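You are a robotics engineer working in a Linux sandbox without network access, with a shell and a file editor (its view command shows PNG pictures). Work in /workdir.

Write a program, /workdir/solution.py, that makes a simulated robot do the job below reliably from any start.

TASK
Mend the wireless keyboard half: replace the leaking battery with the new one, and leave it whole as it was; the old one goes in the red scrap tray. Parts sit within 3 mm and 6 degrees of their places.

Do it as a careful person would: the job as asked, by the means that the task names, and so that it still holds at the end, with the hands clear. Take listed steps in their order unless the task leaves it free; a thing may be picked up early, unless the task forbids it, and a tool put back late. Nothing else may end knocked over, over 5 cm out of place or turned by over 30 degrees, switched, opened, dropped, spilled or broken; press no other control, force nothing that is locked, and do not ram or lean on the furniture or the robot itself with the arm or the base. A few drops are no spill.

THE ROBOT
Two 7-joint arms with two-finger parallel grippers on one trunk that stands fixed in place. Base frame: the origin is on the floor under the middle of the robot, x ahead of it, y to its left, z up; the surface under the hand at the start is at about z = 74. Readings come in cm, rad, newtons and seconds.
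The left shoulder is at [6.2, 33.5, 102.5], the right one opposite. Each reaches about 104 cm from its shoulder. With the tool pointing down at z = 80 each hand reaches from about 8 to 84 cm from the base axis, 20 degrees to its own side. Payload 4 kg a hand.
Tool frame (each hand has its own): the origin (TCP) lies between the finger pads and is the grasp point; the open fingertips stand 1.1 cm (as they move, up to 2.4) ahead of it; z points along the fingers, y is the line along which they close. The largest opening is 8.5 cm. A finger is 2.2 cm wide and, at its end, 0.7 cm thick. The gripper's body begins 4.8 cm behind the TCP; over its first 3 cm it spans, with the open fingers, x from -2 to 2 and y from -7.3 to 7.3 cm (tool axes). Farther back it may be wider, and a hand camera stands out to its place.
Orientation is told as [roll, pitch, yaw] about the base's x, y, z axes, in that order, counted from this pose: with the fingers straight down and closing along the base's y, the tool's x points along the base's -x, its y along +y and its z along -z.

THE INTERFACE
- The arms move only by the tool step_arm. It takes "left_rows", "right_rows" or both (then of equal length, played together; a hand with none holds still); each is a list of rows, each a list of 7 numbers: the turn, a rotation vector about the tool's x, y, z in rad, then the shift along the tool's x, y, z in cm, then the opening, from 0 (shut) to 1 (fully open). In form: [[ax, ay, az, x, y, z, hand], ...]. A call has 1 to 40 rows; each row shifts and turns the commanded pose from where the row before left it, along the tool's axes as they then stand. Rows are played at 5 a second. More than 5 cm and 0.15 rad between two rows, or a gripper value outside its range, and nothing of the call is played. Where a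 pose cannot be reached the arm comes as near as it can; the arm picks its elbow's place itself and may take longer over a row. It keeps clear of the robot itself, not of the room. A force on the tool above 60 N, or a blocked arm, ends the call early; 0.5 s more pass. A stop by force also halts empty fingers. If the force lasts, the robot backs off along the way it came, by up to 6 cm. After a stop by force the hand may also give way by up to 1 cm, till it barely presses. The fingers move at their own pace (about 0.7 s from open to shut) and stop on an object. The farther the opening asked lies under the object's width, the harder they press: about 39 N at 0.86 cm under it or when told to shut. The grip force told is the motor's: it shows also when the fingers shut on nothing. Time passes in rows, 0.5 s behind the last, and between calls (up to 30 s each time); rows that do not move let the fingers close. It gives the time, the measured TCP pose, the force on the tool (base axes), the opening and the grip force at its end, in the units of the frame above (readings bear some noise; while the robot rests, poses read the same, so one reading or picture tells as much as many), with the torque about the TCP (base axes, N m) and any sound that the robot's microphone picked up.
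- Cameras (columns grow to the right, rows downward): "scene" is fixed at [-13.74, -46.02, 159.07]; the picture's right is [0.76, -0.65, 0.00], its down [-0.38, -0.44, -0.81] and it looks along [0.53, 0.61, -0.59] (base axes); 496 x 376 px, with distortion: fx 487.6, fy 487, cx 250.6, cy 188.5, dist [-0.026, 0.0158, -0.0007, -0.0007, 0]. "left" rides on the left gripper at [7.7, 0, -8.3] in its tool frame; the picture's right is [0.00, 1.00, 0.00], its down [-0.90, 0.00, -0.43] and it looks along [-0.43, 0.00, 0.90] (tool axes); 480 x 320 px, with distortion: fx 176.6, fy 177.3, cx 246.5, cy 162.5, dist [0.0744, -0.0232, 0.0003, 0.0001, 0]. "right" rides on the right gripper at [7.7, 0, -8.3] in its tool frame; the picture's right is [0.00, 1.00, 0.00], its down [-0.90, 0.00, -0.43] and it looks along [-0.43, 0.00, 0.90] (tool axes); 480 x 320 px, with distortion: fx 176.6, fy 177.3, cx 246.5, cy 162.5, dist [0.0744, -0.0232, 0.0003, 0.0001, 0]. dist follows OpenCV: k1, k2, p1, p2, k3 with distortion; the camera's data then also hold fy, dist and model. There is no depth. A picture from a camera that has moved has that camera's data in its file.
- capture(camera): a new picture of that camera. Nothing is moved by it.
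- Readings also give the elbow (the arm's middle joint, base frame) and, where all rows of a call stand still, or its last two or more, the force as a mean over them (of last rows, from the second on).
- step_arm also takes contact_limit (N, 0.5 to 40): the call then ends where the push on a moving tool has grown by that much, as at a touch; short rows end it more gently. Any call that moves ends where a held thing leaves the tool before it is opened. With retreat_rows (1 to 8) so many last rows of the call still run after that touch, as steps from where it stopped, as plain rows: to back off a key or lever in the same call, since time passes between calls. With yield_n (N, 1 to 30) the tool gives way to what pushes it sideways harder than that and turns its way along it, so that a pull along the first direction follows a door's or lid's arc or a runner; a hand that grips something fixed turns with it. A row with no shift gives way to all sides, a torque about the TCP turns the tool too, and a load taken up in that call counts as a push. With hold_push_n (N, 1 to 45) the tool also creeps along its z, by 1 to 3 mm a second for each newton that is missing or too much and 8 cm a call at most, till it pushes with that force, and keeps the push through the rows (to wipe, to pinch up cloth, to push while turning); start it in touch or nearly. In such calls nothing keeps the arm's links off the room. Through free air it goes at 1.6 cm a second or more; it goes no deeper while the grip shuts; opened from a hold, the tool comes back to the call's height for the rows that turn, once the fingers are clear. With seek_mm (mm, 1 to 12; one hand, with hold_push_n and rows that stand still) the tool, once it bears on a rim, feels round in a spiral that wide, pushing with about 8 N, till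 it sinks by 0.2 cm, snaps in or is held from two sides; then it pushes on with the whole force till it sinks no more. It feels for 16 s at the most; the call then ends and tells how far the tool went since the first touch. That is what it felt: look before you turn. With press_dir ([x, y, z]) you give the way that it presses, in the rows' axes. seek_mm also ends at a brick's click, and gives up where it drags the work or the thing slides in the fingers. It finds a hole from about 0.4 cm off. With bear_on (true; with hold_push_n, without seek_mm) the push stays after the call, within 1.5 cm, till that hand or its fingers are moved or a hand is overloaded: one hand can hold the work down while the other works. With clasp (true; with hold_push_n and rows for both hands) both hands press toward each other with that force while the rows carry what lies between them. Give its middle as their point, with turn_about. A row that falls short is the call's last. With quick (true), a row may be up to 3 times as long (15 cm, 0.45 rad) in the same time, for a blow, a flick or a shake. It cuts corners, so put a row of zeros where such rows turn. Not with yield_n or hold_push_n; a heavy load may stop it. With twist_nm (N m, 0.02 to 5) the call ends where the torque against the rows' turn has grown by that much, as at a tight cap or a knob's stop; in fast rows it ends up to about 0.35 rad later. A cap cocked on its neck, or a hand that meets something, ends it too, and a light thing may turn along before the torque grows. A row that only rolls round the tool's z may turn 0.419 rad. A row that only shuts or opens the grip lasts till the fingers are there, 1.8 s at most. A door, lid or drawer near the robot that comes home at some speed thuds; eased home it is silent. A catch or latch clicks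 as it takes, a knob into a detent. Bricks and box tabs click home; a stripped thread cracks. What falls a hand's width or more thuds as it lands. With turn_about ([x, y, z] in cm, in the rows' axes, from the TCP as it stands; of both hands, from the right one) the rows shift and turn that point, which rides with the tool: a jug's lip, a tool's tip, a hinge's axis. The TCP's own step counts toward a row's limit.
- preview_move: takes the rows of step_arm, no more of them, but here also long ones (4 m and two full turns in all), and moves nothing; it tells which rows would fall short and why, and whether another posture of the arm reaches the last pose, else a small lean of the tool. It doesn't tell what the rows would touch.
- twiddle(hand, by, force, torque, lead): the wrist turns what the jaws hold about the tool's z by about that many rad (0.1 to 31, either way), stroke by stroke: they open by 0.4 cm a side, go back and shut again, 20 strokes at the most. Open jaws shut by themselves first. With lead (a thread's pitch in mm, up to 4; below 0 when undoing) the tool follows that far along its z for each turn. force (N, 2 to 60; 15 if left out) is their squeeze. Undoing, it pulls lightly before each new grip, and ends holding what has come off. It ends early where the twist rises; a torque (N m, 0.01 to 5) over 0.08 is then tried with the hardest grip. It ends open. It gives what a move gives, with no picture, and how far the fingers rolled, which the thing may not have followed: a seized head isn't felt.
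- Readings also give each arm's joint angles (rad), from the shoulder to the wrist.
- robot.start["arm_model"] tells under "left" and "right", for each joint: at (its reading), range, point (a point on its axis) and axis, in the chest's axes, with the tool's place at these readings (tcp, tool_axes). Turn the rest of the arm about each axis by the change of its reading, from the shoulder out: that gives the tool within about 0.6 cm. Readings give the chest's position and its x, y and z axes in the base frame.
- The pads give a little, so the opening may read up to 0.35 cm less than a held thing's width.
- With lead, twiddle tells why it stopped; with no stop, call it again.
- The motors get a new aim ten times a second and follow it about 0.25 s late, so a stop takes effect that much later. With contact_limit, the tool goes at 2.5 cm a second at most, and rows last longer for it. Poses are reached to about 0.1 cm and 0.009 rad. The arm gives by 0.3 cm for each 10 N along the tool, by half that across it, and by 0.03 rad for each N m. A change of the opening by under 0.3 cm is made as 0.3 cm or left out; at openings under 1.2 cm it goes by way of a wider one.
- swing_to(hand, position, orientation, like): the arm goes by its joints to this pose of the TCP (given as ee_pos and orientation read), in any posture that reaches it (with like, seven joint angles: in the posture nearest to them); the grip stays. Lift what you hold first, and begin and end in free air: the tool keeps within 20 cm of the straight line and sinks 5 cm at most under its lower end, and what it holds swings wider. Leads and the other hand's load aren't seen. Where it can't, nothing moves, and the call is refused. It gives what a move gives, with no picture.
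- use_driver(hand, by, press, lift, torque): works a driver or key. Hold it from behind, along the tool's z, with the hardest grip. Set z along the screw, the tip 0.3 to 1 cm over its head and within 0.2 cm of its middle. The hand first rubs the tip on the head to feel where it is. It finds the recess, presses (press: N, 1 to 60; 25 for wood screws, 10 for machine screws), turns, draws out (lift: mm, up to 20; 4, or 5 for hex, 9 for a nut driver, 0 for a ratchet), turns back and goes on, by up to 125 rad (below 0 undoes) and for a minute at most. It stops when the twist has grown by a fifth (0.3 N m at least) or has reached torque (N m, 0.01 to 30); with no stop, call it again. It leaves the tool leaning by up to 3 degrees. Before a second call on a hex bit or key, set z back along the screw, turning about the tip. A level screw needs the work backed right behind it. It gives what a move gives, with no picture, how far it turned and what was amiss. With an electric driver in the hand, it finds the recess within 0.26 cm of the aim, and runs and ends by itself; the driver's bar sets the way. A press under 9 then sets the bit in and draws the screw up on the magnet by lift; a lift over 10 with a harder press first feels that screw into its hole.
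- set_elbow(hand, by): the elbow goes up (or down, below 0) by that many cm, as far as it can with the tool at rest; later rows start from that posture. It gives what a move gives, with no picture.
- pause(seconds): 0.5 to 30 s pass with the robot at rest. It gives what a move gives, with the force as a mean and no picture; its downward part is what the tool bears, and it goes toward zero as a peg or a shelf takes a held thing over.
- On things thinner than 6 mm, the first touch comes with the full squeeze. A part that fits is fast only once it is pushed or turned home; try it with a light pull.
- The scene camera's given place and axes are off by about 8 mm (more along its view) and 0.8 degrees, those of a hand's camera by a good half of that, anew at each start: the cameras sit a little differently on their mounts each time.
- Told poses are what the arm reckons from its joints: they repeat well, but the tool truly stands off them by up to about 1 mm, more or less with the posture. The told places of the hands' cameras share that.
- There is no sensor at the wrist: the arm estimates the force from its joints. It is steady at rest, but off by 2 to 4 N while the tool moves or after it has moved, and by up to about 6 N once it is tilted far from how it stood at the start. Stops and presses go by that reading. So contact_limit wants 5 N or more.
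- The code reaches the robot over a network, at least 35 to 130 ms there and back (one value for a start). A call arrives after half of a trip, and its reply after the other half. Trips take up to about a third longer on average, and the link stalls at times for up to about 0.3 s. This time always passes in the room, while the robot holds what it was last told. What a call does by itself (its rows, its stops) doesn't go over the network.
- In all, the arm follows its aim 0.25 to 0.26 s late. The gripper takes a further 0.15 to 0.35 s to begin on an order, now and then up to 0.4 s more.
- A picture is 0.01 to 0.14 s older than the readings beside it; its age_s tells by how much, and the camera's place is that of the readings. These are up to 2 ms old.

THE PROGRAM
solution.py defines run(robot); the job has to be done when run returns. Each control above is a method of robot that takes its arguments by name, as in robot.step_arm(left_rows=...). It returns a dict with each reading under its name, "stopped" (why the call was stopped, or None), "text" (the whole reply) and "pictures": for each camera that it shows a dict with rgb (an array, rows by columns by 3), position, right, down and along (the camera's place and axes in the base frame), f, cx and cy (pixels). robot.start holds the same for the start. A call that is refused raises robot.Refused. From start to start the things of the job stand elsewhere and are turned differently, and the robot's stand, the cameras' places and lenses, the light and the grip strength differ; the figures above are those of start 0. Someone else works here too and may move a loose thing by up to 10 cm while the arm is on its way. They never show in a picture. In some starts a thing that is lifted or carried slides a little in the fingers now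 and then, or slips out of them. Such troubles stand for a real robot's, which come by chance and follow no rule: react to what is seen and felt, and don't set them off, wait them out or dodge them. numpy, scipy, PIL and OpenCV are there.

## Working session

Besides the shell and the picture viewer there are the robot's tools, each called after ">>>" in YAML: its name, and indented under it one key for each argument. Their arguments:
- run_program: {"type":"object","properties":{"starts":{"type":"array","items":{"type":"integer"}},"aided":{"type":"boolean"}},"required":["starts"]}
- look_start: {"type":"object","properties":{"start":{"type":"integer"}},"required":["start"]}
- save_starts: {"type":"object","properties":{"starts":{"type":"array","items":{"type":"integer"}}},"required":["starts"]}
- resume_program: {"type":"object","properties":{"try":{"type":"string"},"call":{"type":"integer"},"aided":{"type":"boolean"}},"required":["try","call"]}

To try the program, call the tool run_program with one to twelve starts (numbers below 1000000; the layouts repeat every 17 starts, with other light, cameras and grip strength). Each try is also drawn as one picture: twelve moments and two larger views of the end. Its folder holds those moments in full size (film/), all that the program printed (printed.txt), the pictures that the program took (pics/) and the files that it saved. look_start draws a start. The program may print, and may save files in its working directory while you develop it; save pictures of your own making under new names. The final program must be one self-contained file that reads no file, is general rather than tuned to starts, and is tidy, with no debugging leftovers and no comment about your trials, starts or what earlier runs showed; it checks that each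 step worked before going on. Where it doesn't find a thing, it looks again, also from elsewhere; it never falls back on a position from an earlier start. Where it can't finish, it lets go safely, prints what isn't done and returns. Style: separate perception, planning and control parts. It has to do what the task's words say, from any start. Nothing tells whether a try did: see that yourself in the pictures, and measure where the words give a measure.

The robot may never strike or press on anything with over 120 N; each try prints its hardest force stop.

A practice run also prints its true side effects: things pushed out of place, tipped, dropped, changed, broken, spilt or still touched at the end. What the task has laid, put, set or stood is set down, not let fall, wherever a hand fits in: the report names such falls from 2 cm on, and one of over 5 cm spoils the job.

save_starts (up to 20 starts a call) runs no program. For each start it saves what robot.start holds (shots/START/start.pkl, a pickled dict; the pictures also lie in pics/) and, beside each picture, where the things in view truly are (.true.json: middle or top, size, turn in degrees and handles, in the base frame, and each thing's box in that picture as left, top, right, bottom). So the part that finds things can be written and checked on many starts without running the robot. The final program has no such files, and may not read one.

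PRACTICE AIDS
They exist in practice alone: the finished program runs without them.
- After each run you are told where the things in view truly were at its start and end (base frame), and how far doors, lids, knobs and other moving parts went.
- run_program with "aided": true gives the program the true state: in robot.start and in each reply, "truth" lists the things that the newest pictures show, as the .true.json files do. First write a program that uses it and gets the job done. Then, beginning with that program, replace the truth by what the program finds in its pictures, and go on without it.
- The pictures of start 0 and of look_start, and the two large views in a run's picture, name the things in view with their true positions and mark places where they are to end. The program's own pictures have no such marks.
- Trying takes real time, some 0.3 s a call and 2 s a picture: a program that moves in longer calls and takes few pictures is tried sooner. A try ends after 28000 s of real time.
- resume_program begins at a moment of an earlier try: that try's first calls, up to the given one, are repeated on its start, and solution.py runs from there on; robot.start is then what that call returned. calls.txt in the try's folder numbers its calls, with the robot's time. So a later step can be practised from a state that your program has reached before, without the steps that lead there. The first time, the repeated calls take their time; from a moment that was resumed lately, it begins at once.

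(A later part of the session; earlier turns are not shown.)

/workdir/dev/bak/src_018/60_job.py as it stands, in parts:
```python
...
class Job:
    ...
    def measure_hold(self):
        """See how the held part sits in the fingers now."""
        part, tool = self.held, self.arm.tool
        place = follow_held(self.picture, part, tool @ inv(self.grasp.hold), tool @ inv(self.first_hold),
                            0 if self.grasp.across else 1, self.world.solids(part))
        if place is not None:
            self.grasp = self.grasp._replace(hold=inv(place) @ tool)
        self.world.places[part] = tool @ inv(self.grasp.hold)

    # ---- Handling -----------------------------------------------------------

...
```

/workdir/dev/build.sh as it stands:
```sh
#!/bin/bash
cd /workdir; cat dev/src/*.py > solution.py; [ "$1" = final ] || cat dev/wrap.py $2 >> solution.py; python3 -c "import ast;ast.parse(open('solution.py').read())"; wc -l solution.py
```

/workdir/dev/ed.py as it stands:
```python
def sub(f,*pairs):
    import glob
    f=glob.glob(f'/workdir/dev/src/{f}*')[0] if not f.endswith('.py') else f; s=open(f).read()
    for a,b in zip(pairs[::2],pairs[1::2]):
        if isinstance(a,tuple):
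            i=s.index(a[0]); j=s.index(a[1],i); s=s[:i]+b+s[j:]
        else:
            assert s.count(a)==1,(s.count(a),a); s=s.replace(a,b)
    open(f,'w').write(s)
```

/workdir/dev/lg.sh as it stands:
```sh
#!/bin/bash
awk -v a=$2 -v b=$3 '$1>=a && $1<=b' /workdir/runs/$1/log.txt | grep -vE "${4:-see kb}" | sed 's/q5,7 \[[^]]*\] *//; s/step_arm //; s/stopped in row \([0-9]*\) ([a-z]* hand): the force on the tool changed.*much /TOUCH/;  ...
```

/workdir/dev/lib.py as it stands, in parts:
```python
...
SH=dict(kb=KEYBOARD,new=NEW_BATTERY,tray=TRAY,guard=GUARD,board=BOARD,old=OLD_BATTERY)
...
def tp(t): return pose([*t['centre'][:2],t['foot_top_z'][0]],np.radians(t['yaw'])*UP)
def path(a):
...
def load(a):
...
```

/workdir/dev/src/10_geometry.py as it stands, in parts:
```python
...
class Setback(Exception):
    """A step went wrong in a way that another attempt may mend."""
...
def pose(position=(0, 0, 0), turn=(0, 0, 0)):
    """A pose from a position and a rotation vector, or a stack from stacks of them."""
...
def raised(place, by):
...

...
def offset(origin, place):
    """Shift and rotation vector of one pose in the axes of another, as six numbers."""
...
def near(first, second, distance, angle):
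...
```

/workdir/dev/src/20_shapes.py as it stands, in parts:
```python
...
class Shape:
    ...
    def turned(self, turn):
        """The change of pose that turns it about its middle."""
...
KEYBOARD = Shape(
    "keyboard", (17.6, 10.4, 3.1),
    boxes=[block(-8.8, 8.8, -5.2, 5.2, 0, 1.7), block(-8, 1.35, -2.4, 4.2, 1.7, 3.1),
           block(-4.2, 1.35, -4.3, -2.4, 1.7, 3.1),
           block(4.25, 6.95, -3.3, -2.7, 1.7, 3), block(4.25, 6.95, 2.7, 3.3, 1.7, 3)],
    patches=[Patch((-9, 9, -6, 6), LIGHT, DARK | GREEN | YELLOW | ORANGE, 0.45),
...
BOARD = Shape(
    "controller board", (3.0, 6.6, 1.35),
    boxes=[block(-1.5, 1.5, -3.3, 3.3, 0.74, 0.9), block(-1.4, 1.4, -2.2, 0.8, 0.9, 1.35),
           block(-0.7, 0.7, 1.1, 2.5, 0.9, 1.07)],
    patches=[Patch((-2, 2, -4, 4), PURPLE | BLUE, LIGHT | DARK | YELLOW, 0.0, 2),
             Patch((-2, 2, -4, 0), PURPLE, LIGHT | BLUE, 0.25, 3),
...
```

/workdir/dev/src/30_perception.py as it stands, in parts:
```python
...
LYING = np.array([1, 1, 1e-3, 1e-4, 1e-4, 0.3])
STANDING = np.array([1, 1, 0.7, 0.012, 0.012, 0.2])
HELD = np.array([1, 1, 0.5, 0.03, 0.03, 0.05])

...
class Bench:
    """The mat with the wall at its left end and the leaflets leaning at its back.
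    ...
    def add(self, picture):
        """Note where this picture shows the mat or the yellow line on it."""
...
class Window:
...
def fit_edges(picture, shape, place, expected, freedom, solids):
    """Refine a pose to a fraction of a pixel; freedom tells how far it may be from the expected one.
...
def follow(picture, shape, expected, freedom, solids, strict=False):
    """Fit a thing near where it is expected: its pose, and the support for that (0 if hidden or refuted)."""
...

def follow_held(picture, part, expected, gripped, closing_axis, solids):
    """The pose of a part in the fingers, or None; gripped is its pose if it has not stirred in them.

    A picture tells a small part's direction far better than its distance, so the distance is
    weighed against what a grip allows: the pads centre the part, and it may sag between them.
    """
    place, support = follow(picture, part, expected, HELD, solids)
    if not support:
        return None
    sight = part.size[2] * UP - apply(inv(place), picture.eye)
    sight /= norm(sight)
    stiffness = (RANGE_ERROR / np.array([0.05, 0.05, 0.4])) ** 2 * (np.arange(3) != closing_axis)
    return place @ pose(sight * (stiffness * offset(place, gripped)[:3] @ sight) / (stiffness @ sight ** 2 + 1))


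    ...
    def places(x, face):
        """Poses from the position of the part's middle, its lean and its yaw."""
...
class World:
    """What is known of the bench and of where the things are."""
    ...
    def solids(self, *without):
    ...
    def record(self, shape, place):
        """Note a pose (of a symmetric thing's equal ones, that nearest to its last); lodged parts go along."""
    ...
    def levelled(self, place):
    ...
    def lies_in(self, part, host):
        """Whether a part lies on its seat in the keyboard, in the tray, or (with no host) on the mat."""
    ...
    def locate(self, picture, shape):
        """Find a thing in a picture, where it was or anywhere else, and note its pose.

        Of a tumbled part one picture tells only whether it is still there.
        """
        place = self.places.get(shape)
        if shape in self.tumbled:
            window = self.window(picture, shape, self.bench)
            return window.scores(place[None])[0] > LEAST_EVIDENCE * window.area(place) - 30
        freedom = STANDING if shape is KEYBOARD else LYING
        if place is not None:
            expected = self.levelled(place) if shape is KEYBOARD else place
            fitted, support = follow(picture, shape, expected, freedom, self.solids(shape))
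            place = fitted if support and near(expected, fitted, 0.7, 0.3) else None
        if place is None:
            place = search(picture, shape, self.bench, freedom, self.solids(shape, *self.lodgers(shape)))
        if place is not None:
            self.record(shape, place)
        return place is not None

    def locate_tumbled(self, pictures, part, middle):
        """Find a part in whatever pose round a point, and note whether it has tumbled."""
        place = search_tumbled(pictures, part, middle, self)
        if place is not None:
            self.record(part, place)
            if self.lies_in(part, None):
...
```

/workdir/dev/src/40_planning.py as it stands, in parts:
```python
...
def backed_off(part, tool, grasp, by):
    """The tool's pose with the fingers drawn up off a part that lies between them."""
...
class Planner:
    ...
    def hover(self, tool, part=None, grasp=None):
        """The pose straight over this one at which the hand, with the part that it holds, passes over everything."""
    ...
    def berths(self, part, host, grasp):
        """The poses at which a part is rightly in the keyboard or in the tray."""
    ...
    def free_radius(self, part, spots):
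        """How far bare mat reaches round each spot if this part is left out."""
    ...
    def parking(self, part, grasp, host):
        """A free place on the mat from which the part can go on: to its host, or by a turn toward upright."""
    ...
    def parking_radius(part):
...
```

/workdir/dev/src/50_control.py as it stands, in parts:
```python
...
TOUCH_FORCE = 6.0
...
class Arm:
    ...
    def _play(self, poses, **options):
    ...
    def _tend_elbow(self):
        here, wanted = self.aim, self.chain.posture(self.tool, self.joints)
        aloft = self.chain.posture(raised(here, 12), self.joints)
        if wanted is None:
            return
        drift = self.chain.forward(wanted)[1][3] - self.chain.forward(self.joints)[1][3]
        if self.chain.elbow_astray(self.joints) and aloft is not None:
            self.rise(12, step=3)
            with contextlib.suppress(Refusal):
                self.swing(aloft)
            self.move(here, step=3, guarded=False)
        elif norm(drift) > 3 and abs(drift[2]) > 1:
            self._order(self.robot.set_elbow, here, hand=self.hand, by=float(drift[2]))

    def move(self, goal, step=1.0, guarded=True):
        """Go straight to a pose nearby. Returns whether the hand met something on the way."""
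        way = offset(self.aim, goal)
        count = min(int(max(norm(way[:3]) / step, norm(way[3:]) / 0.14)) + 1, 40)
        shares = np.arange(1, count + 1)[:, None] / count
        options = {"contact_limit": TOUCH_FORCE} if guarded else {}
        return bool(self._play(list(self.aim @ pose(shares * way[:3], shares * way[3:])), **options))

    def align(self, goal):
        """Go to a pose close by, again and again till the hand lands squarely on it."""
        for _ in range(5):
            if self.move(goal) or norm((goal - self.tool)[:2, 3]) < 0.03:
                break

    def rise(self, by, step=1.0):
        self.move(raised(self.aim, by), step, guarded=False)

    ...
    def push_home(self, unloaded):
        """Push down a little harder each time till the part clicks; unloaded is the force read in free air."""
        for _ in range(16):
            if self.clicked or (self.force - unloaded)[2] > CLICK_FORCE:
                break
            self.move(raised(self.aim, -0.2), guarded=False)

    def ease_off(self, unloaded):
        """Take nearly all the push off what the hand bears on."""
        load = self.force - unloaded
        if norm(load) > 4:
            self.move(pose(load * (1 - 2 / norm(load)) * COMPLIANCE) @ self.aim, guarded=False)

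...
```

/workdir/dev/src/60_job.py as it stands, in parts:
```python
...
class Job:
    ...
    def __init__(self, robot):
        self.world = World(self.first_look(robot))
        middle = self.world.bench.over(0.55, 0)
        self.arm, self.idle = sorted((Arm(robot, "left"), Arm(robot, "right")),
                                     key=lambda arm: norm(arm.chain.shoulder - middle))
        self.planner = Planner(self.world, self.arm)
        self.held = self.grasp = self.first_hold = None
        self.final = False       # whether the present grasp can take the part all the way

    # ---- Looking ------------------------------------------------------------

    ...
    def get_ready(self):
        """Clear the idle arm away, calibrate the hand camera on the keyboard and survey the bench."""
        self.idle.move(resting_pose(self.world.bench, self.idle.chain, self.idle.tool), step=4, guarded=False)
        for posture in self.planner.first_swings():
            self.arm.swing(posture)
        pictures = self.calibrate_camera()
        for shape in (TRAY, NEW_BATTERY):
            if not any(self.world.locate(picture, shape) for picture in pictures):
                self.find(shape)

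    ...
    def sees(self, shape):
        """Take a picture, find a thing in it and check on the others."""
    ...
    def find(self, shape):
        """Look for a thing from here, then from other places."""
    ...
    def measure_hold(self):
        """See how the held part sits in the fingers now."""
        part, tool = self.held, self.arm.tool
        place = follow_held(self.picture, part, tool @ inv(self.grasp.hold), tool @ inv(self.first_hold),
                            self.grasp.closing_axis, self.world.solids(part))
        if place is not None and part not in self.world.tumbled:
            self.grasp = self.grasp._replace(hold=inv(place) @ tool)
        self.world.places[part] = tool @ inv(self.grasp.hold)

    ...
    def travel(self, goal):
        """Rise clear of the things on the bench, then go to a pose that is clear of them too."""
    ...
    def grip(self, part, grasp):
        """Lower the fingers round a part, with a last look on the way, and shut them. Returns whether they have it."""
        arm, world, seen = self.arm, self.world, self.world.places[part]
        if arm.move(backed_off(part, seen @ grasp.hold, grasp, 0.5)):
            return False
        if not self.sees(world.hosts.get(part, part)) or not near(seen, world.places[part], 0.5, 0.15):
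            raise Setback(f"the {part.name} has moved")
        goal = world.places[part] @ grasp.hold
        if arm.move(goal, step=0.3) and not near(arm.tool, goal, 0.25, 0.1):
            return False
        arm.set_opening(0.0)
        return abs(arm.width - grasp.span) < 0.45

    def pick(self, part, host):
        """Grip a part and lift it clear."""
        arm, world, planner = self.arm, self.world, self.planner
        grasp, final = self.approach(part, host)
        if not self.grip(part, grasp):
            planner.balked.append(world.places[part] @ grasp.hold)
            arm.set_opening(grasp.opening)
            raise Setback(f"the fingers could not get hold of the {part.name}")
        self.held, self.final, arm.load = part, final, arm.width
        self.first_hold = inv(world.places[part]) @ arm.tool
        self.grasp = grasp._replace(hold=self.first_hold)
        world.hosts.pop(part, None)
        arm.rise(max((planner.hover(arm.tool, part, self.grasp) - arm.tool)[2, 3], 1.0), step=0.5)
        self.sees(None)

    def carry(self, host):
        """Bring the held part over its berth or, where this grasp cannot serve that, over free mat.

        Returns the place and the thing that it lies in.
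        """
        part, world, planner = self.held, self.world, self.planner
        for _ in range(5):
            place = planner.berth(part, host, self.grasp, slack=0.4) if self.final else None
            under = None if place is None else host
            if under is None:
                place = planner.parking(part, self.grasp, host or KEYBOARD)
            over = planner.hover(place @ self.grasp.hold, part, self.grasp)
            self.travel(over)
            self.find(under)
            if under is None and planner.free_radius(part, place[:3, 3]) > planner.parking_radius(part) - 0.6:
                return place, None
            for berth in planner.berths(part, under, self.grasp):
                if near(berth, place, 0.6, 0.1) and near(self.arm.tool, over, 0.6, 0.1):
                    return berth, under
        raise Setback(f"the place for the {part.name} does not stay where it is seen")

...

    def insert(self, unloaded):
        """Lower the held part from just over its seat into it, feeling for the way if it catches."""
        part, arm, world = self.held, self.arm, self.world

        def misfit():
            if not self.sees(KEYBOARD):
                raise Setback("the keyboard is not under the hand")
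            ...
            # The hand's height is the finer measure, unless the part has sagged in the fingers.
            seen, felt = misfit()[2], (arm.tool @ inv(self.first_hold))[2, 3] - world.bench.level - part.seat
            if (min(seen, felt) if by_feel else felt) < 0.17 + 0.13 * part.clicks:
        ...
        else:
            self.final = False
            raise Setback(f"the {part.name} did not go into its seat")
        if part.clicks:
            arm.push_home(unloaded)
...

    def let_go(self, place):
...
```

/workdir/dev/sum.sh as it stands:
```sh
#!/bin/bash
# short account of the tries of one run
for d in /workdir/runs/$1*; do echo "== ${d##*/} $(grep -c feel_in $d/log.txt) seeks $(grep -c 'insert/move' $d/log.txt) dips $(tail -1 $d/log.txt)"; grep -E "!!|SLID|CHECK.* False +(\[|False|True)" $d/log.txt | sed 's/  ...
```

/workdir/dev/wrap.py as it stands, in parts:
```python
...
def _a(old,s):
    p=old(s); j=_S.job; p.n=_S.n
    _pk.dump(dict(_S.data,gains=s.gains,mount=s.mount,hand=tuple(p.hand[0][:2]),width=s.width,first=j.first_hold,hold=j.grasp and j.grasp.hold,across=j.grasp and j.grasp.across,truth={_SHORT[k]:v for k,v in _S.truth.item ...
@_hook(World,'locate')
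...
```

```bash
cd /workdir/dev; export OMP_NUM_THREADS=1 OPENBLAS_NUM_THREADS=1; cat > roll.py <<'E'
exec(open('/workdir/dev/lib.py').read())
R=[]
for L in sorted(glob.glob('/workdir/runs/02[24]*/log.txt')):
    for l in open(L):
        if 'see board err' in l and 'loose' not in l:
            n=int(l.split()[0]); d,p=load(os.path.dirname(L)+f'/p{n:03d}.pkl'); t=d['truth']['board']
            if t['centre'][2]>76: continue
            b=Bench.__new__(Bench); b.level,b.frame,b.depth=d['level'],d['frame'],d['depth']; W=World(b); W.hosts={}; W.places={SH[k]:v for k,v in d['places'].items()}; sol=W.solids(BOARD)
            P,s0=follow(p,BOARD,W.levelled(tp(t)),LYING,sol)
            s=[follow(p,BOARD,raised(P,.3)@BOARD.turned((0,r,0)),np.array([1,1,.3,1e-4,.02,.1]),sol)[1] for r in (-.45,.45)]
            R.append((max(s)/max(s0,1),s0,max(s),t['tilt'],L.split('/')[-2],n))
R.sort(reverse=True); print(len(R),len(BOARD.edges),np.percentile([r[1] for r in R],[0,5,10,50]))
for r in R[:8]: print(np.array(r[:4]),*r[4:])
E
timeout 300 python3 roll.py; cd ..; dev/lg.sh 024_start104 140 228 'set_elbow|see kb|travel/|align|pick|grasp|ease_off|let_go' 150 | sed 's/ hold \([a-z]*\) \[[^]]*\] err \[[^]]*\]/ \1/; s/put.insert.//; s/the left tool went since the first touch//' | head -50
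```

```text
63 98 [ 0.   32.26 52.83 70.75]
[65.15  0.   65.15 26.  ] 024_start111 76
[ 3.26 17.31 56.44 26.  ] 024_start111 71
[ 2.7  23.87 64.48 26.  ] 024_start111 120
[ 2.19 32.18 70.5  26.  ] 024_start111 118
[ 1.78 32.91 58.54 26.  ] 024_start111 58
[ 0.76 52.68 39.94  0.  ] 024_start103 169
[ 0.65 47.75 30.84  0.  ] 024_start103 171
[ 0.62 53.45 33.34  0.  ] 022_start18 63
140 195 new tilt 0 seat [-0. 0.02 0.15 -0.2 -0.39 0.18] 
144 200 move [52.07 15.55 78.68] 172 F [1.3 -0.9 0.5] w 3.01 stopped in row 10 (left hand): the force on the tool changed by as muc 
145 217 feel_in [52.05 15.57 78.68] 173 F [1.3 -3.1 6.3] w 3.01 [': [-0.03 0.02 0.02]']
147 218 new tilt 1 seat [-0.02 0.05 0.21 0.48 -0.44 0.33] 
153 224 move [52.04 15.55 78.67] 172 F [1.3 -0.6 1.6] w 3.01 TOUCH
154 241 feel_in [52.04 15.47 78.63] 172 F [2.3 1.5 7.4] w 3.01 [': [0.01 -0.08 0.0]']
156 242 new tilt 0 seat [ 0.09 -0.01 0.17 -0.04 -0.15 -0.15] 
160 245 see new err [-0.09 -0.04 0.07 -0.12 -0.1 0.3 ] tilt 0 0.1s
160 245 CHECK new kb True [ 0.08 -0. 0.04 -0. -0. -0. ] [ 0.06 -0.01 0. 0. 0. 0. ] False
160 245 CHECK new kb True [ 0.08 -0. 0.04 -0. -0. -0. ] [ 0.06 -0.01 0. 0. 0. 0. ] False
160 245 STEP board kb
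165 251 see board err [-0.09 0. -0.05 -0. -0. -0. ] tilt 0 0.1s
167 253 see board err [-0.05 -0.02 -0.05 -0. 0. 0.16] tilt 0 0.1s
171 260 board tilt 0 
174 263 board tilt 1 seat [ 0.06 -0.01 1.43 -0.18 -0.18 0.15] 
175 264 bring/put/move [51.72 15.53 80.08] 172 F [0.7 -0.1 1.0] w 3.01 
176 264 board tilt 1 seat [ 0.03 0.01 0.83 1.24 0.35 -0.11] 
182 270 move [51.8 15.6 79.59] 172 F [-0.6 -0.5 -1.0] w 3.01 TOUCH
183 270 board tilt 1 seat [ 0.03 0.04 0.33 -0.04 -0.16 -0.13] 
185 274 move [51.78 15.62 79.37] 173 F [-1.4 -0.1 0.4] w 3.01 stopped in row 12 (left hand): the force on the tool changed by as muc 
186 274 board tilt 0 seat [-0.03 0.01 0.14 -0.08 0.58 -0.05] 
187 275 insert/push_home/move [51.78 15.62 79.36] 173 F [-2.2 0.3 3.7] w 3.01 
188 276 insert/push_home/move [51.78 15.62 79.35] 173 F [-3.4 0.7 7.6] w 3.01 
189 276 insert/push_home/move [51.78 15.62 79.34] 173 F [-4.6 1.2 11.6] w 3.01 
190 277 insert/push_home/move [51.78 15.62 79.33] 172 F [-5.7 1.7 15.6] w 3.01 
191 278 insert/push_home/move [51.77 15.59 79.23] 173 F [-5.6 1.6 17.4] w 3.01 ['heard: snap']
195 282 see board err [-0.06 -0.01 -0.06 -0.01 -0. 0.57] tilt 0 0.1s
195 282 CHECK board kb True [ 0.02 -0. -0.02 0. -0. 0. ] [-0.04 -0.03 0. 0. 0. 0. ] True
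195 282 CHECK board kb True [ 0.02 -0. -0.02 0. -0. 0. ] [-0.04 -0.03 0. 0. 0. 0. ] True
195 282 STEP guard kb
199 286 see guard err [-0.04 -0.04 -0.03 -0. -0. -0.3 ] tilt 0 0.1s
201 288 see guard err [-0.04 -0.04 -0.03 -0. -0. -0.2 ] tilt 0 0.1s
205 295 guard tilt 0 SLID
208 298 guard tilt 1 seat [ 0.02 0.01 3.15 0.09 0.69 -0.49] 
209 300 bring/put/move [51.81 15.64 80.13] 172 F [-1.3 -1.6 2.6] w 4.59 
210 300 guard tilt 1 seat [ 0.02 -0.02 0.83 -0.31 -0.17 -0.05] 
212 304 move [51.82 15.62 79.42] 172 F [0.9 -1.7 1.6] w 4.59 stopped in row 11 (left hand): the force on the tool changed by as muc 
213 304 guard tilt 0 seat [-0.01 0.02 0.12 -0.13 0.11 0.09] 
215 307 move [51.76 15.65 79.42] 172 F [0.0 -0.1 0.7] w 4.59 TOUCH
216 307 guard tilt 0 seat [ 0.01 -0.02 0.1 0.16 -0.1 0.12] 
218 310 move [51.78 15.6 79.43] 172 F [-0.4 -1.7 0.8] w 4.59 TOUCH
219 310 guard tilt 0 seat [-0.02 0.02 0.13 0.1 -0.18 -0.38] 
221 313 move [51.76 15.57 79.43] 172 F [0.0 1.0 2.5] w 4.59 TOUCH
222 330 feel_in [51.79 15.53 79.4] 172 F [-2.3 3.6 6.6] w 4.59 [': [0.0 -0.03 0.0]']
224 331 guard tilt 0 seat [0.06 0.03 0.14 0.11 0.22 0.18] 
225 332 insert/push_home/move [51.78 15.53 79.4] 172 F [-2.7 3.1 8.9] w 4.59 
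226 333 insert/push_home/move [51.78 15.53 79.38] 172 F [-3.7 3.4 12.8] w 4.59 
227 334 insert/push_home/move [51.78 15.6 79.28] 172 F [-4.7 6.4 15.4] w 4.59 ['heard: snap']
```

```bash
cd /workdir/dev; export OMP_NUM_THREADS=1 OPENBLAS_NUM_THREADS=1; python3 - <<'E'
from ed import sub
sub('50', ('    def move(self, goal', '    def align('), '''    def _line(self, goal, step):
        way = offset(self.aim, goal)
        count = min(int(max(norm(way[:3]) / step, norm(way[3:]) / 0.14)) + 1, 40)
        shares = np.arange(1, count + 1)[:, None] / count
        return list(self.aim @ pose(shares * way[:3], shares * way[3:]))

    def move(self, goal, step=1.0):
        """Go straight to a pose nearby."""
        self._play(self._line(goal, step))

    def probe(self, goal, step=1.0):
        """Go straight toward a pose nearby till the hand meets something. Returns whether it did.

        The force is only estimated, so a touch counts when it is felt twice at one place.
        """
        touch = None
        for _ in range(6):
            if not self._play(self._line(goal, step), contact_limit=TOUCH_FORCE):
                return False
            if touch is not None and near(touch, self.tool, 0.12, 0.05):
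                break
            touch, step = self.tool, min(step, 0.15)
        return True

''', 'if self.move(goal) or', 'if self.probe(goal) or', 'self.move(raised(self.aim, by), step, guarded=False)', 'self.move(raised(self.aim, by), step)',
'self.move(here, step=3, guarded=False)', 'self.move(here, step=3)', 'self.move(raised(self.aim, -0.2), guarded=False)', 'self.move(raised(self.aim, -0.2))',
' @ self.aim, guarded=False)', ' @ self.aim)')
sub('30', '''def follow_held(''', '''def keeled_over(picture, board, solids):
    """The board's pose if it has tipped off its pins onto a long edge, else None."""
    fits = [follow(picture, BOARD, raised(board, 0.3) @ BOARD.turned((0, roll, 0)), KEELED, solids) for roll in (-0.45, 0.45)]
    place, support = max(fits, key=lambda fit: fit[1])
    return place if support > 1.15 * fit_edges(picture, BOARD, board, board, LYING, solids)[1] + 5 else None


def follow_held(''', '''HELD = np''', '''KEELED = np.array([1, 1, 0.3, 1e-4, 0.02, 0.1])
HELD = np''', '''        if place is not None:
            self.record(shape, place)
        return place is not None

    def locate_tumbled''', '''        if place is None:
            return False
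        self.record(shape, place)
        if shape is BOARD and self.lies_in(BOARD, None):
            keeled = keeled_over(picture, place, self.solids(BOARD))
            if keeled is not None:
                self.record(BOARD, keeled)
                self.tumbled.add(BOARD)
        return shape not in self.tumbled

    def locate_tumbled''')
s=open('src/60_job.py').read()
s=s.replace('arm.move(','arm.probe(').replace('self.idle.tool), step=4, guarded=False)','self.idle.tool), step=4)').replace('self.arm.probe(backed_off(part, self.arm.aim, self.grasp, 0.8), guarded=False)','self.arm.move(backed_off(part, self.arm.aim, self.grasp, 0.8))')
open('src/60_job.py','w').write(s)
sub('60', '''        self.held = self.grasp = self.first_hold = None
''', '''        self.held = None
        self.taken = None        # the grasp as the fingers shut
        self.grasp = None        # the same as last seen, for a part may slide in the fingers
''', 'tool @ inv(self.first_hold),', 'tool @ inv(self.taken.hold),',
'''        self.first_hold = inv(world.places[part]) @ arm.tool
        self.grasp = grasp._replace(hold=self.first_hold)
''', '''        self.grasp = self.taken = grasp._replace(hold=inv(world.places[part]) @ arm.tool)
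''', '(arm.tool @ inv(self.first_hold))', '(arm.tool @ inv(self.taken.hold))',
('        Returns the place and the thing that it lies in.', '    def insert('), '''        Returns the place, the thing that it lies in, and the grasp to reckon with there.
        """
        part, world, planner = self.held, self.world, self.planner
        for _ in range(5):
            place = planner.berth(part, host, self.grasp, slack=0.4) if self.final else None
            under, grasp = (None, self.taken) if place is None else (host, self.grasp)
            if under is None:
                place = planner.parking(part, grasp, host or KEYBOARD)
            over = planner.hover(place @ grasp.hold, part, self.grasp)
            self.travel(over)
            self.find(under)
            if under is None and planner.free_radius(part, place[:3, 3]) > planner.parking_radius(part) - 0.6:
                return place, None, self.taken
            for berth in planner.berths(part, under, self.grasp):
                if near(berth, place, 0.6, 0.1) and near(self.arm.tool, over, 0.6, 0.1):
                    return berth, under, self.grasp
        raise Setback(f"the place for the {part.name} does not stay where it is seen")

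    def put(self, host):
        """Set the held part down by touch and let go of it."""
        part, arm = self.held, self.arm
        place, under, grasp = self.carry(host)
        arm.clicked = self.final = False     # if this fails, the part is set aside and gripped anew
        if arm.probe(raised(place, 0.8 if under is KEYBOARD else 1.3) @ grasp.hold, step=0.4):
            self.sees(None)
            raise Setback(f"the {part.name} met something on its way down")
        unloaded = arm.force
        if under is KEYBOARD:
            place = self.insert(unloaded)
        else:
            arm.probe(raised(place, -1.0) @ grasp.hold, step=0.12)
        arm.ease_off(unloaded)
        self.let_go(place)

''', '''        else:
            self.final = False
            raise Setback(f"the {part.name} did not go''', '''        else:
            raise Setback(f"the {part.name} did not go''')
sub('wrap.py','first=j.first_hold','first=j.taken and j.taken.hold')
E
sed -i "s#insert/move#insert/probe#" sum.sh; grep -n "guarded\|first_hold" src/*.py; timeout 300 python3 sim.py 'range(0,17,3)' '[0]'; cd ..; dev/build.sh; grep -h "bring/put/move.*stopped" runs/024*/log.txt | sed 's/.*F \[//; s/\].*//' | awk -F, '{print $3+0}' | sort -n | tr '\n' ' '; head -c 600 runs/024_start111/calls.txt; sed -n 54,57p runs/024_start111/calls.txt | cut -c1-300
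```

```text
0.0 ok room 1.0 lee 0.44 n 119 2s new:12/12y>0
3.0 ok room 1.3 lee 0.34 n 105 2s 
6.0 ok room 2.0 lee 0.33 n 128 2s new:12/12y>0
9.0 ok room 1.7 lee 0.31 n 102 2s 
12.0 ok room 3.0 lee 0.41 n 106 2s 
15.0 ok room 1.2 lee 0.38 n 118 2s new:45/45x>0
1882 solution.py
-0.4 -0.2 -0.1 -0.1 0 0 0.1 0.1 0.2 0.3 0.5 0.5 0.6 0.7 0.7 0.8 0.8 0.8 1 1 1.1 1.1 1.1 1.1 1.2 1.2 1.2 1.3 1.4 1.5 1.6 1.7 1.8 1.8 1.9 1.9 1.9 1.9 2 2.1 2.1 2.4 3.1 3.3 3.5 3.6 1 3.1 s step_arm
2 5.6 s swing_to
3 19.6 s swing_to
4 19.7 s capture
5 24.0 s step_arm
6 25.6 s step_arm
7 25.6 s capture
8 27.3 s step_arm
9 28.9 s step_arm
10 30.1 s set_elbow
11 30.1 s capture
12 31.8 s step_arm
13 33.0 s set_elbow
14 34.4 s step_arm
15 34.5 s capture
16 36.2 s step_arm
17 37.5 s set_elbow
18 39.1 s step_arm
19 40.1 s set_elbow
20 40.2 s capture
21 43.0 s step_arm
22 44.5 s step_arm
23 45.8 s set_elbow
24 47.1 s step_arm
25 48.7 s step_arm
26 48.8 s capture
27 50.6 s step_arm
28 50.7 s capture
29 53.0 s step_arm
30 55.1 s step_arm
31 57.0 s step_arm
32 57.1 s capture
33 58.54 86.1 s step_arm
55 87.9 s step_arm
56 89.7 s step_arm
57 90.6 s step_arm
```

```bash
cd /workdir && ls && wc -l dev/src/* && cat dev/build.sh && cat dev/src/60_job.py
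```

```text
dev
pics
runs
shots
solution.py
start0
  140 dev/src/10_geometry.py
  189 dev/src/20_shapes.py
  577 dev/src/30_perception.py
  413 dev/src/40_planning.py
  155 dev/src/50_control.py
  331 dev/src/60_job.py
 1805 total
#!/bin/bash
cd /workdir; cat dev/src/*.py > solution.py; [ "$1" = final ] || cat dev/wrap.py $2 >> solution.py; python3 -c "import ast;ast.parse(open('solution.py').read())"; wc -l solution.py
# =============================================================================
# The job
# =============================================================================

ATTEMPTS = 14

# What is to be done, the part, and where it goes (None: aside, on the mat).
STEPS = (("take the guard off", GUARD, None),
         ("take the controller board off", BOARD, None),
         ("put the leaking battery in the scrap tray", OLD_BATTERY, TRAY),
         ("put the new battery in", NEW_BATTERY, KEYBOARD),
         ("click the controller board back on", BOARD, KEYBOARD),
         ("click the guard back on", GUARD, KEYBOARD))


class Job:
    """Carries the steps out, checks each and takes it up again after a setback."""

    def __init__(self, robot):
        self.world = World(self.first_look(robot))
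        middle = self.world.bench.over(0.55, 0)
        self.arm, self.idle = sorted((Arm(robot, "left"), Arm(robot, "right")),
                                     key=lambda arm: norm(arm.chain.shoulder - middle))
        self.planner = Planner(self.world, self.arm)
        self.held = None
        self.taken = None        # the grasp as the fingers shut
        self.grasp = None        # the same as last seen, for a part may slide in the fingers
        self.final = False       # whether the present grasp can take the part all the way

    # ---- Looking ------------------------------------------------------------

    @staticmethod
    def first_look(robot):
        """A rough bench from the pictures of the start or, failing that, from new ones."""
        def bench(shots):
            return Bench([Picture(shot, white_balance(shot["rgb"])) for shot in shots], TOLD_LEVEL)

        try:
            return bench(robot.start["pictures"].values())
        except Setback:
            return bench(robot.capture(camera=name)["pictures"][name] for name in ("scene", "left", "right"))

    def get_ready(self):
        """Clear the idle arm away, calibrate the hand camera on the keyboard and survey the bench."""
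        self.idle.move(resting_pose(self.world.bench, self.idle.chain, self.idle.tool), step=4)
        for posture in self.planner.first_swings():
            self.arm.swing(posture)
        pictures = self.calibrate_camera()
        for shape in (TRAY, NEW_BATTERY):
            if not any(self.world.locate(picture, shape) for picture in pictures):
                self.find(shape)

    def calibrate_camera(self):
        """Look at the keyboard from several sides and map the bench anew. Returns the pictures."""
        arm, world, pictures = self.arm, self.world, []
        for _ in range(3):
            sightings = {}
            self.find(KEYBOARD)
            sightings[self.picture] = world.places[KEYBOARD]
            for view in self.planner.calibration_views():
                self.travel(view)
                if self.sees(KEYBOARD):
                    sightings[self.picture] = world.places[KEYBOARD]
            pictures += sightings
            with contextlib.suppress(Setback):
                arm.mount, keyboard = calibrate(list(sightings), list(sightings.values()))
                break
        else:
            raise Unfinished("the hand camera could not be calibrated")
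        for picture in pictures:
            picture.mount = arm.mount
        world.bench = Bench(pictures, keyboard[2, 3])
        world.record(KEYBOARD, world.levelled(keyboard))
        return pictures

    def sees(self, shape):
        """Take a picture, find a thing in it and check on the others."""
        self.picture = self.arm.look()
        if self.held:
            self.measure_hold()
        found = shape is None or self.world.locate(self.picture, shape)
        self.world.review(self.picture, shape, self.held)
        return found

    def find(self, shape):
        """Look for a thing from here, then from other places."""
        if self.sees(shape):
            return
        if shape not in self.world.tumbled:
            for view in self.planner.search_views(shape):
                self.travel(view)
                if self.sees(shape):
                    return
        if shape not in PARTS or shape not in self.world.places:
            raise Unfinished(f"the {shape.name} is nowhere to be seen")
        self.find_tumbled(shape)

    def find_tumbled(self, part):
        """Look from all sides for a part that may lie anyhow."""
        self.world.tumbled.add(part)
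        for middle, views in self.planner.rounds(part):
            pictures = []
            for view in views:
                self.travel(view)
                self.sees(None)
                pictures.append(self.picture)
            if len(pictures) > 1 and self.world.locate_tumbled(pictures, part, middle):
                return
        raise Unfinished(f"the {part.name} is nowhere to be seen")

    def measure_hold(self):
        """See how the held part sits in the fingers now."""
        part, tool = self.held, self.arm.tool
        place = follow_held(self.picture, part, tool @ inv(self.grasp.hold), tool @ inv(self.taken.hold),
                            self.grasp.closing_axis, self.world.solids(part))
        if place is not None and part not in self.world.tumbled:
            self.grasp = self.grasp._replace(hold=inv(place) @ tool)
        self.world.places[part] = tool @ inv(self.grasp.hold)

    # ---- Handling -----------------------------------------------------------

    def travel(self, goal):
        """Rise clear of the things on the bench, then go to a pose that is clear of them too."""
        def lack(tool):
            return max((self.planner.hover(tool, self.held, self.grasp) - tool)[2, 3], 0)

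        if lack(self.arm.tool) > 0.25:
            self.arm.rise(lack(self.arm.tool))
        self.arm.follow([raised(tool, lack(tool)) for tool in self.planner.route(goal)])

    def approach(self, part, host):
        """Bring the open hand over a part. Returns the grasp, and whether it can take the part to its host."""
        for looks in range(5):
            grasp, final = self.planner.grasp(part, host)
            hover = self.planner.hover(self.world.places[part] @ grasp.hold)
            if looks and near(self.arm.tool, hover, 0.8, 0.1) and self.arm.opening == grasp.opening:
                return grasp, final
            self.travel(hover)
            self.arm.set_opening(grasp.opening)
            self.find(self.world.hosts.get(part, part))
        raise Setback(f"the {part.name} does not stay where it is seen")

    def grip(self, part, grasp):
        """Lower the fingers round a part, with a last look on the way, and shut them. Returns whether they have it."""
        arm, world, seen = self.arm, self.world, self.world.places[part]
        if arm.probe(backed_off(part, seen @ grasp.hold, grasp, 0.5)):
            return False
        if not self.sees(world.hosts.get(part, part)) or not near(seen, world.places[part], 0.5, 0.15):
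            raise Setback(f"the {part.name} has moved")
        goal = world.places[part] @ grasp.hold
        if arm.probe(goal, step=0.3) and not near(arm.tool, goal, 0.25, 0.1):
            return False
        arm.set_opening(0.0)
        return abs(arm.width - grasp.span) < 0.45

    def pick(self, part, host):
        """Grip a part and lift it clear."""
        arm, world, planner = self.arm, self.world, self.planner
        grasp, final = self.approach(part, host)
        if not self.grip(part, grasp):
            planner.balked.append(world.places[part] @ grasp.hold)
            arm.set_opening(grasp.opening)
            raise Setback(f"the fingers could not get hold of the {part.name}")
        self.held, self.final, arm.load = part, final, arm.width
        self.grasp = self.taken = grasp._replace(hold=inv(world.places[part]) @ arm.tool)
        world.hosts.pop(part, None)
        arm.rise(max((planner.hover(arm.tool, part, self.grasp) - arm.tool)[2, 3], 1.0), step=0.5)
        self.sees(None)

    def carry(self, host):
        """Bring the held part over its berth or, where this grasp cannot serve that, over free mat.

        Returns the place, the thing that it lies in, and the grasp to reckon with there.
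        """
        part, world, planner = self.held, self.world, self.planner
        for _ in range(5):
            place = planner.berth(part, host, self.grasp, slack=0.4) if self.final else None
            under, grasp = (None, self.taken) if place is None else (host, self.grasp)
            if under is None:
                place = planner.parking(part, grasp, host or KEYBOARD)
            over = planner.hover(place @ grasp.hold, part, self.grasp)
            self.travel(over)
            self.find(under)
            if under is None and planner.free_radius(part, place[:3, 3]) > planner.parking_radius(part) - 0.6:
                return place, None, self.taken
            for berth in planner.berths(part, under, self.grasp):
                if near(berth, place, 0.6, 0.1) and near(self.arm.tool, over, 0.6, 0.1):
                    return berth, under, self.grasp
        raise Setback(f"the place for the {part.name} does not stay where it is seen")

    def put(self, host):
        """Set the held part down by touch and let go of it."""
        part, arm = self.held, self.arm
        place, under, grasp = self.carry(host)
        arm.clicked = self.final = False     # if this fails, the part is set aside and gripped anew
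        if arm.probe(raised(place, 0.8 if under is KEYBOARD else 1.3) @ grasp.hold, step=0.4):
            self.sees(None)
            raise Setback(f"the {part.name} met something on its way down")
        unloaded = arm.force
        if under is KEYBOARD:
            place = self.insert(unloaded)
        else:
            arm.probe(raised(place, -1.0) @ grasp.hold, step=0.12)
        arm.ease_off(unloaded)
        self.let_go(place)

    def insert(self, unloaded):
        """Lower the held part from just over its seat into it, feeling for the way if it catches."""
        part, arm, world = self.held, self.arm, self.world

        def misfit():
            if not self.sees(KEYBOARD):
                raise Setback("the keyboard is not under the hand")
            apart = offset(world.seat(part), world.places[part])
            if norm(apart[:2]) > 0.5:
                raise Setback(f"the {part.name} is not over its seat")
            return apart

        misfit()
        for by_feel in (False, False, False, True, True):
            arm.align(raised(world.seat(part), 0.6) @ self.grasp.hold)
            arm.probe(raised(world.seat(part), -0.5) @ self.grasp.hold, step=0.1)
            if by_feel:
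                arm.feel_in()
                arm.ease_off(unloaded)
            if arm.clicked:
                break
            # The hand's height is the finer measure, unless the part has sagged in the fingers.
            seen, felt = misfit()[2], (arm.tool @ inv(self.taken.hold))[2, 3] - world.bench.level - part.seat
            if (min(seen, felt) if by_feel else felt) < 0.17 + 0.13 * part.clicks:
                break
        else:
            raise Setback(f"the {part.name} did not go into its seat")
        if part.clicks:
            arm.push_home(unloaded)
        return world.seat(part)

    def let_go(self, place):
        part, self.held, self.arm.load = self.held, None, 0.0
        self.world.places[part] = place
        self.arm.set_opening(self.grasp.opening)
        self.arm.move(backed_off(part, self.arm.aim, self.grasp, 0.8))

    def press(self, part):
        """Click a part that lies on its seat home with the shut fingers."""
        arm = self.arm
        hold = self.planner.press(part).hold
        self.travel(self.planner.hover(self.world.seat(part) @ hold))
        self.find(KEYBOARD)
        goal = self.world.seat(part) @ hold
        self.travel(self.planner.hover(goal))
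        arm.set_opening(0.0)
        unloaded = arm.force
        if arm.probe(raised(goal, -0.5), step=0.15) and near(arm.tool, goal, 0.35, 0.1):
            arm.push_home(unloaded)
        arm.rise(2.5)
        arm.set_opening(part.size[0] + 2 * FINGER_GAP)

    def arrived(self, part, host):
        """Look whether a part that has left the hand is where it belongs, and fast if it has to click."""
        world = self.world
        if part not in world.tumbled:
            self.find(part)
        if part in world.tumbled:
            self.find_tumbled(part)
        if host and not world.locate(self.picture, host):
            self.find(host)
        if not (world.lies_in(part, host) or world.lies_in(part, None) or part in world.tumbled):
            self.find_tumbled(part)
        if not world.lies_in(part, host):
            return False
        if host is KEYBOARD and part.clicks and not self.arm.clicked:
            self.press(part)
            return self.arm.clicked and self.arrived(part, host)
        if host:
            world.hosts[part] = host
        return True

    def bring(self, part, host):
        """Get a part into its host, or aside, whatever happens to it on the way."""
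        trouble, self.grasp = None, None
        for _ in range(ATTEMPTS):
            try:
                if not self.held:
                    if self.grasp and self.arrived(part, host):
                        return
                    self.pick(part, host)
                self.put(host)
                trouble = f"the {part.name} did not end in its place"
            except Dropped as drop:
                trouble = drop
                self.note_drop()
            except Setback as setback:
                trouble = setback
        raise Unfinished(trouble)

    def note_drop(self):
        """Take a part that has slipped out to lie anyhow under the hand, and rise to see it."""
        part, self.held = self.held, None
        self.world.tumbled.add(part)
        self.world.places[part] = self.world.levelled(self.arm.tool @ inv(self.grasp.hold))
        self.arm.clicked = False
        self.arm.rise(3)

    def withdraw(self):
        """Set down whatever is still held and take the hand away."""
        arm, level, self.final = self.arm, self.world.bench.level, False
        with contextlib.suppress(Setback, Unfinished):
            if arm.load:
                self.put(None)
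        with contextlib.suppress(Setback):
            if arm.load:
                arm.probe(raised(arm.tool, level - arm.tool[2, 3]), step=0.2)
                self.let_go(arm.tool @ inv(self.grasp.hold))
        with contextlib.suppress(Setback):
            arm.rise(max(level + 16 - arm.tool[2, 3], 0), step=2)


def run(robot):
    job, remaining = None, list(STEPS)
    try:
        job = Job(robot)
        job.get_ready()
        while remaining:
            job.bring(*remaining[0][1:])
            remaining.pop(0)
        print("The battery is replaced and the keyboard is whole.")
    except (Setback, Unfinished, robot.Refused) as reason:
        print(f"Stopped: {reason}. Not done: {'; '.join(step[0] for step in remaining)}.")
    if job:
        job.withdraw()
```

```bash
cd /workdir && cat dev/src/50_control.py
```

```text
# =============================================================================
# Control
# =============================================================================

TOUCH_FORCE = 6.0
CLICK_FORCE = 32.0       # the hardest push used to click a part home
COMPLIANCE = np.array([0.015, 0.015, 0.03])   # cm that the arm gives for each newton


class Dropped(Setback):
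    """The held part left the fingers."""


class Refusal(Setback):
    """The robot would not make a move."""


class Arm:
    """Moves one arm, works its gripper and takes its pictures."""

    def __init__(self, robot, hand):
        self.robot, self.hand = robot, hand
        self.chain = Chain(robot.start, hand)
        self.gains = white_balance(robot.start["pictures"][hand]["rgb"])
        self.mount = np.eye(4)
        self.opening = FULL_OPENING
        self.load = 0.0          # width of what the fingers hold
        self.clicked = False
        self._note(robot.start)

    def _note(self, reply, aim=None):
        """Take in a reply. Rows count from the commanded pose, so that is averaged over the landings."""
        self.tool = pose(reply[f"{self.hand}_ee_pos"],
                         Rotation.from_euler("xyz", reply[f"{self.hand}_orientation"]).as_rotvec()) @ FINGERS_DOWN
        self.joints = np.array(reply[f"{self.hand}_joint angles"])
        self.width = reply[f"{self.hand}_width"]
        self.force = np.array(reply[f"{self.hand}_ft_force"])
        sounds = " ".join(line for line in reply["text"].splitlines() if "heard" in line)
        if "snap" in sounds or "pop" in sounds:
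            self.clicked = sounds.rfind("snap") > sounds.rfind("pop")
        if aim is None or reply["stopped"] or not near(aim, self.tool, 0.18, 0.02):
            self.aim, self.landings = self.tool, 1
        else:
            self.landings = min(self.landings + 1, 5)
            error = offset(aim, self.tool) / self.landings
            self.aim = aim @ pose(error[:3], error[3:])
        if self.load and (self.width < self.load - 0.7 or "left the tool" in (reply["stopped"] or "")):
            self.load = 0.0
            raise Dropped("a part slipped out of the fingers")
        return reply["stopped"]

    def _order(self, control, aim=None, **arguments):
        try:
            return self._note(control(**arguments), aim)
        except self.robot.Refused as refusal:
            raise Refusal(refusal) from None

    def _play(self, poses, **options):
        steps = [offset(before, after) for before, after in zip([self.aim] + poses, poses)]
        options[f"{self.hand}_rows"] = [np.r_[step[3:], step[:3], self.opening / FULL_OPENING].tolist() for step in steps]
        return self._order(self.robot.step_arm, poses[-1], **options)

    def follow(self, poses):
        """Go along a route in short legs, and between them put the elbow back where it has drifted."""
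        for leg in np.array_split(poses, (len(poses) + 5) // 6):
            stopped = self._play(list(leg))
            if stopped:
                raise Setback(stopped)
            self._tend_elbow()

    def _tend_elbow(self):
        here, wanted = self.aim, self.chain.posture(self.tool, self.joints)
        aloft = self.chain.posture(raised(here, 12), self.joints)
        if wanted is None:
            return
        drift = self.chain.forward(wanted)[1][3] - self.chain.forward(self.joints)[1][3]
        if self.chain.elbow_astray(self.joints) and aloft is not None:
            self.rise(12, step=3)
            with contextlib.suppress(Refusal):
                self.swing(aloft)
            self.move(here, step=3)
        elif norm(drift) > 3 and abs(drift[2]) > 1:
            self._order(self.robot.set_elbow, here, hand=self.hand, by=float(drift[2]))

    def _line(self, goal, step):
        way = offset(self.aim, goal)
        count = min(int(max(norm(way[:3]) / step, norm(way[3:]) / 0.14)) + 1, 40)
        shares = np.arange(1, count + 1)[:, None] / count
        return list(self.aim @ pose(shares * way[:3], shares * way[3:]))

    def move(self, goal, step=1.0):
        """Go straight to a pose nearby."""
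        self._play(self._line(goal, step))

    def probe(self, goal, step=1.0):
        """Go straight toward a pose nearby till the hand meets something. Returns whether it did.

        The force is only estimated, so a touch counts when it is felt twice at one place.
        """
        touch = None
        for _ in range(6):
            if not self._play(self._line(goal, step), contact_limit=TOUCH_FORCE):
                return False
            if touch is not None and near(touch, self.tool, 0.12, 0.05):
                break
            touch, step = self.tool, min(step, 0.15)
        return True

    def align(self, goal):
        """Go to a pose close by, again and again till the hand lands squarely on it."""
        for _ in range(5):
            if self.probe(goal) or norm((goal - self.tool)[:2, 3]) < 0.03:
                break

    def rise(self, by, step=1.0):
        self.move(raised(self.aim, by), step)

    def swing(self, joints):
        """Go to a posture through free air."""
        goal = self.chain.forward(joints)[0]
        orientation = Rotation.from_matrix((goal @ FINGERS_DOWN)[:3, :3]).as_euler("xyz")
        stopped = self._order(self.robot.swing_to, hand=self.hand, position=goal[:3, 3].tolist(),
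                              orientation=orientation.tolist(), like=joints.tolist())
        if stopped:
            raise Setback(stopped)

    def set_opening(self, width):
        if width != self.opening:
            self.opening = width
            self._play([self.aim] * 3)

    def feel_in(self):
        """Feel round under a light push till the held part sinks into its seat."""
        rows = {f"{self.hand}_rows": [[0.0] * 7] * 3}
        self._order(self.robot.step_arm, **rows, hold_push_n=10, seek_mm=2, press_dir=(-self.tool[2, :3]).tolist())

    def push_home(self, unloaded):
        """Push down a little harder each time till the part clicks; unloaded is the force read in free air."""
        for _ in range(16):
            if self.clicked or (self.force - unloaded)[2] > CLICK_FORCE:
                break
            self.move(raised(self.aim, -0.2))

    def ease_off(self, unloaded):
        """Take nearly all the push off what the hand bears on."""
        load = self.force - unloaded
        if norm(load) > 4:
            self.move(pose(load * (1 - 2 / norm(load)) * COMPLIANCE) @ self.aim)

    def look(self):
        data = self.robot.capture(camera=self.hand)["pictures"][self.hand]
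        fingers = [box + np.float32([[-0.1], [0.1]]) for box in finger_boxes(self.width + 0.2)]
        return Picture(data, self.gains, self.mount, Solid(self.tool, fingers))
```

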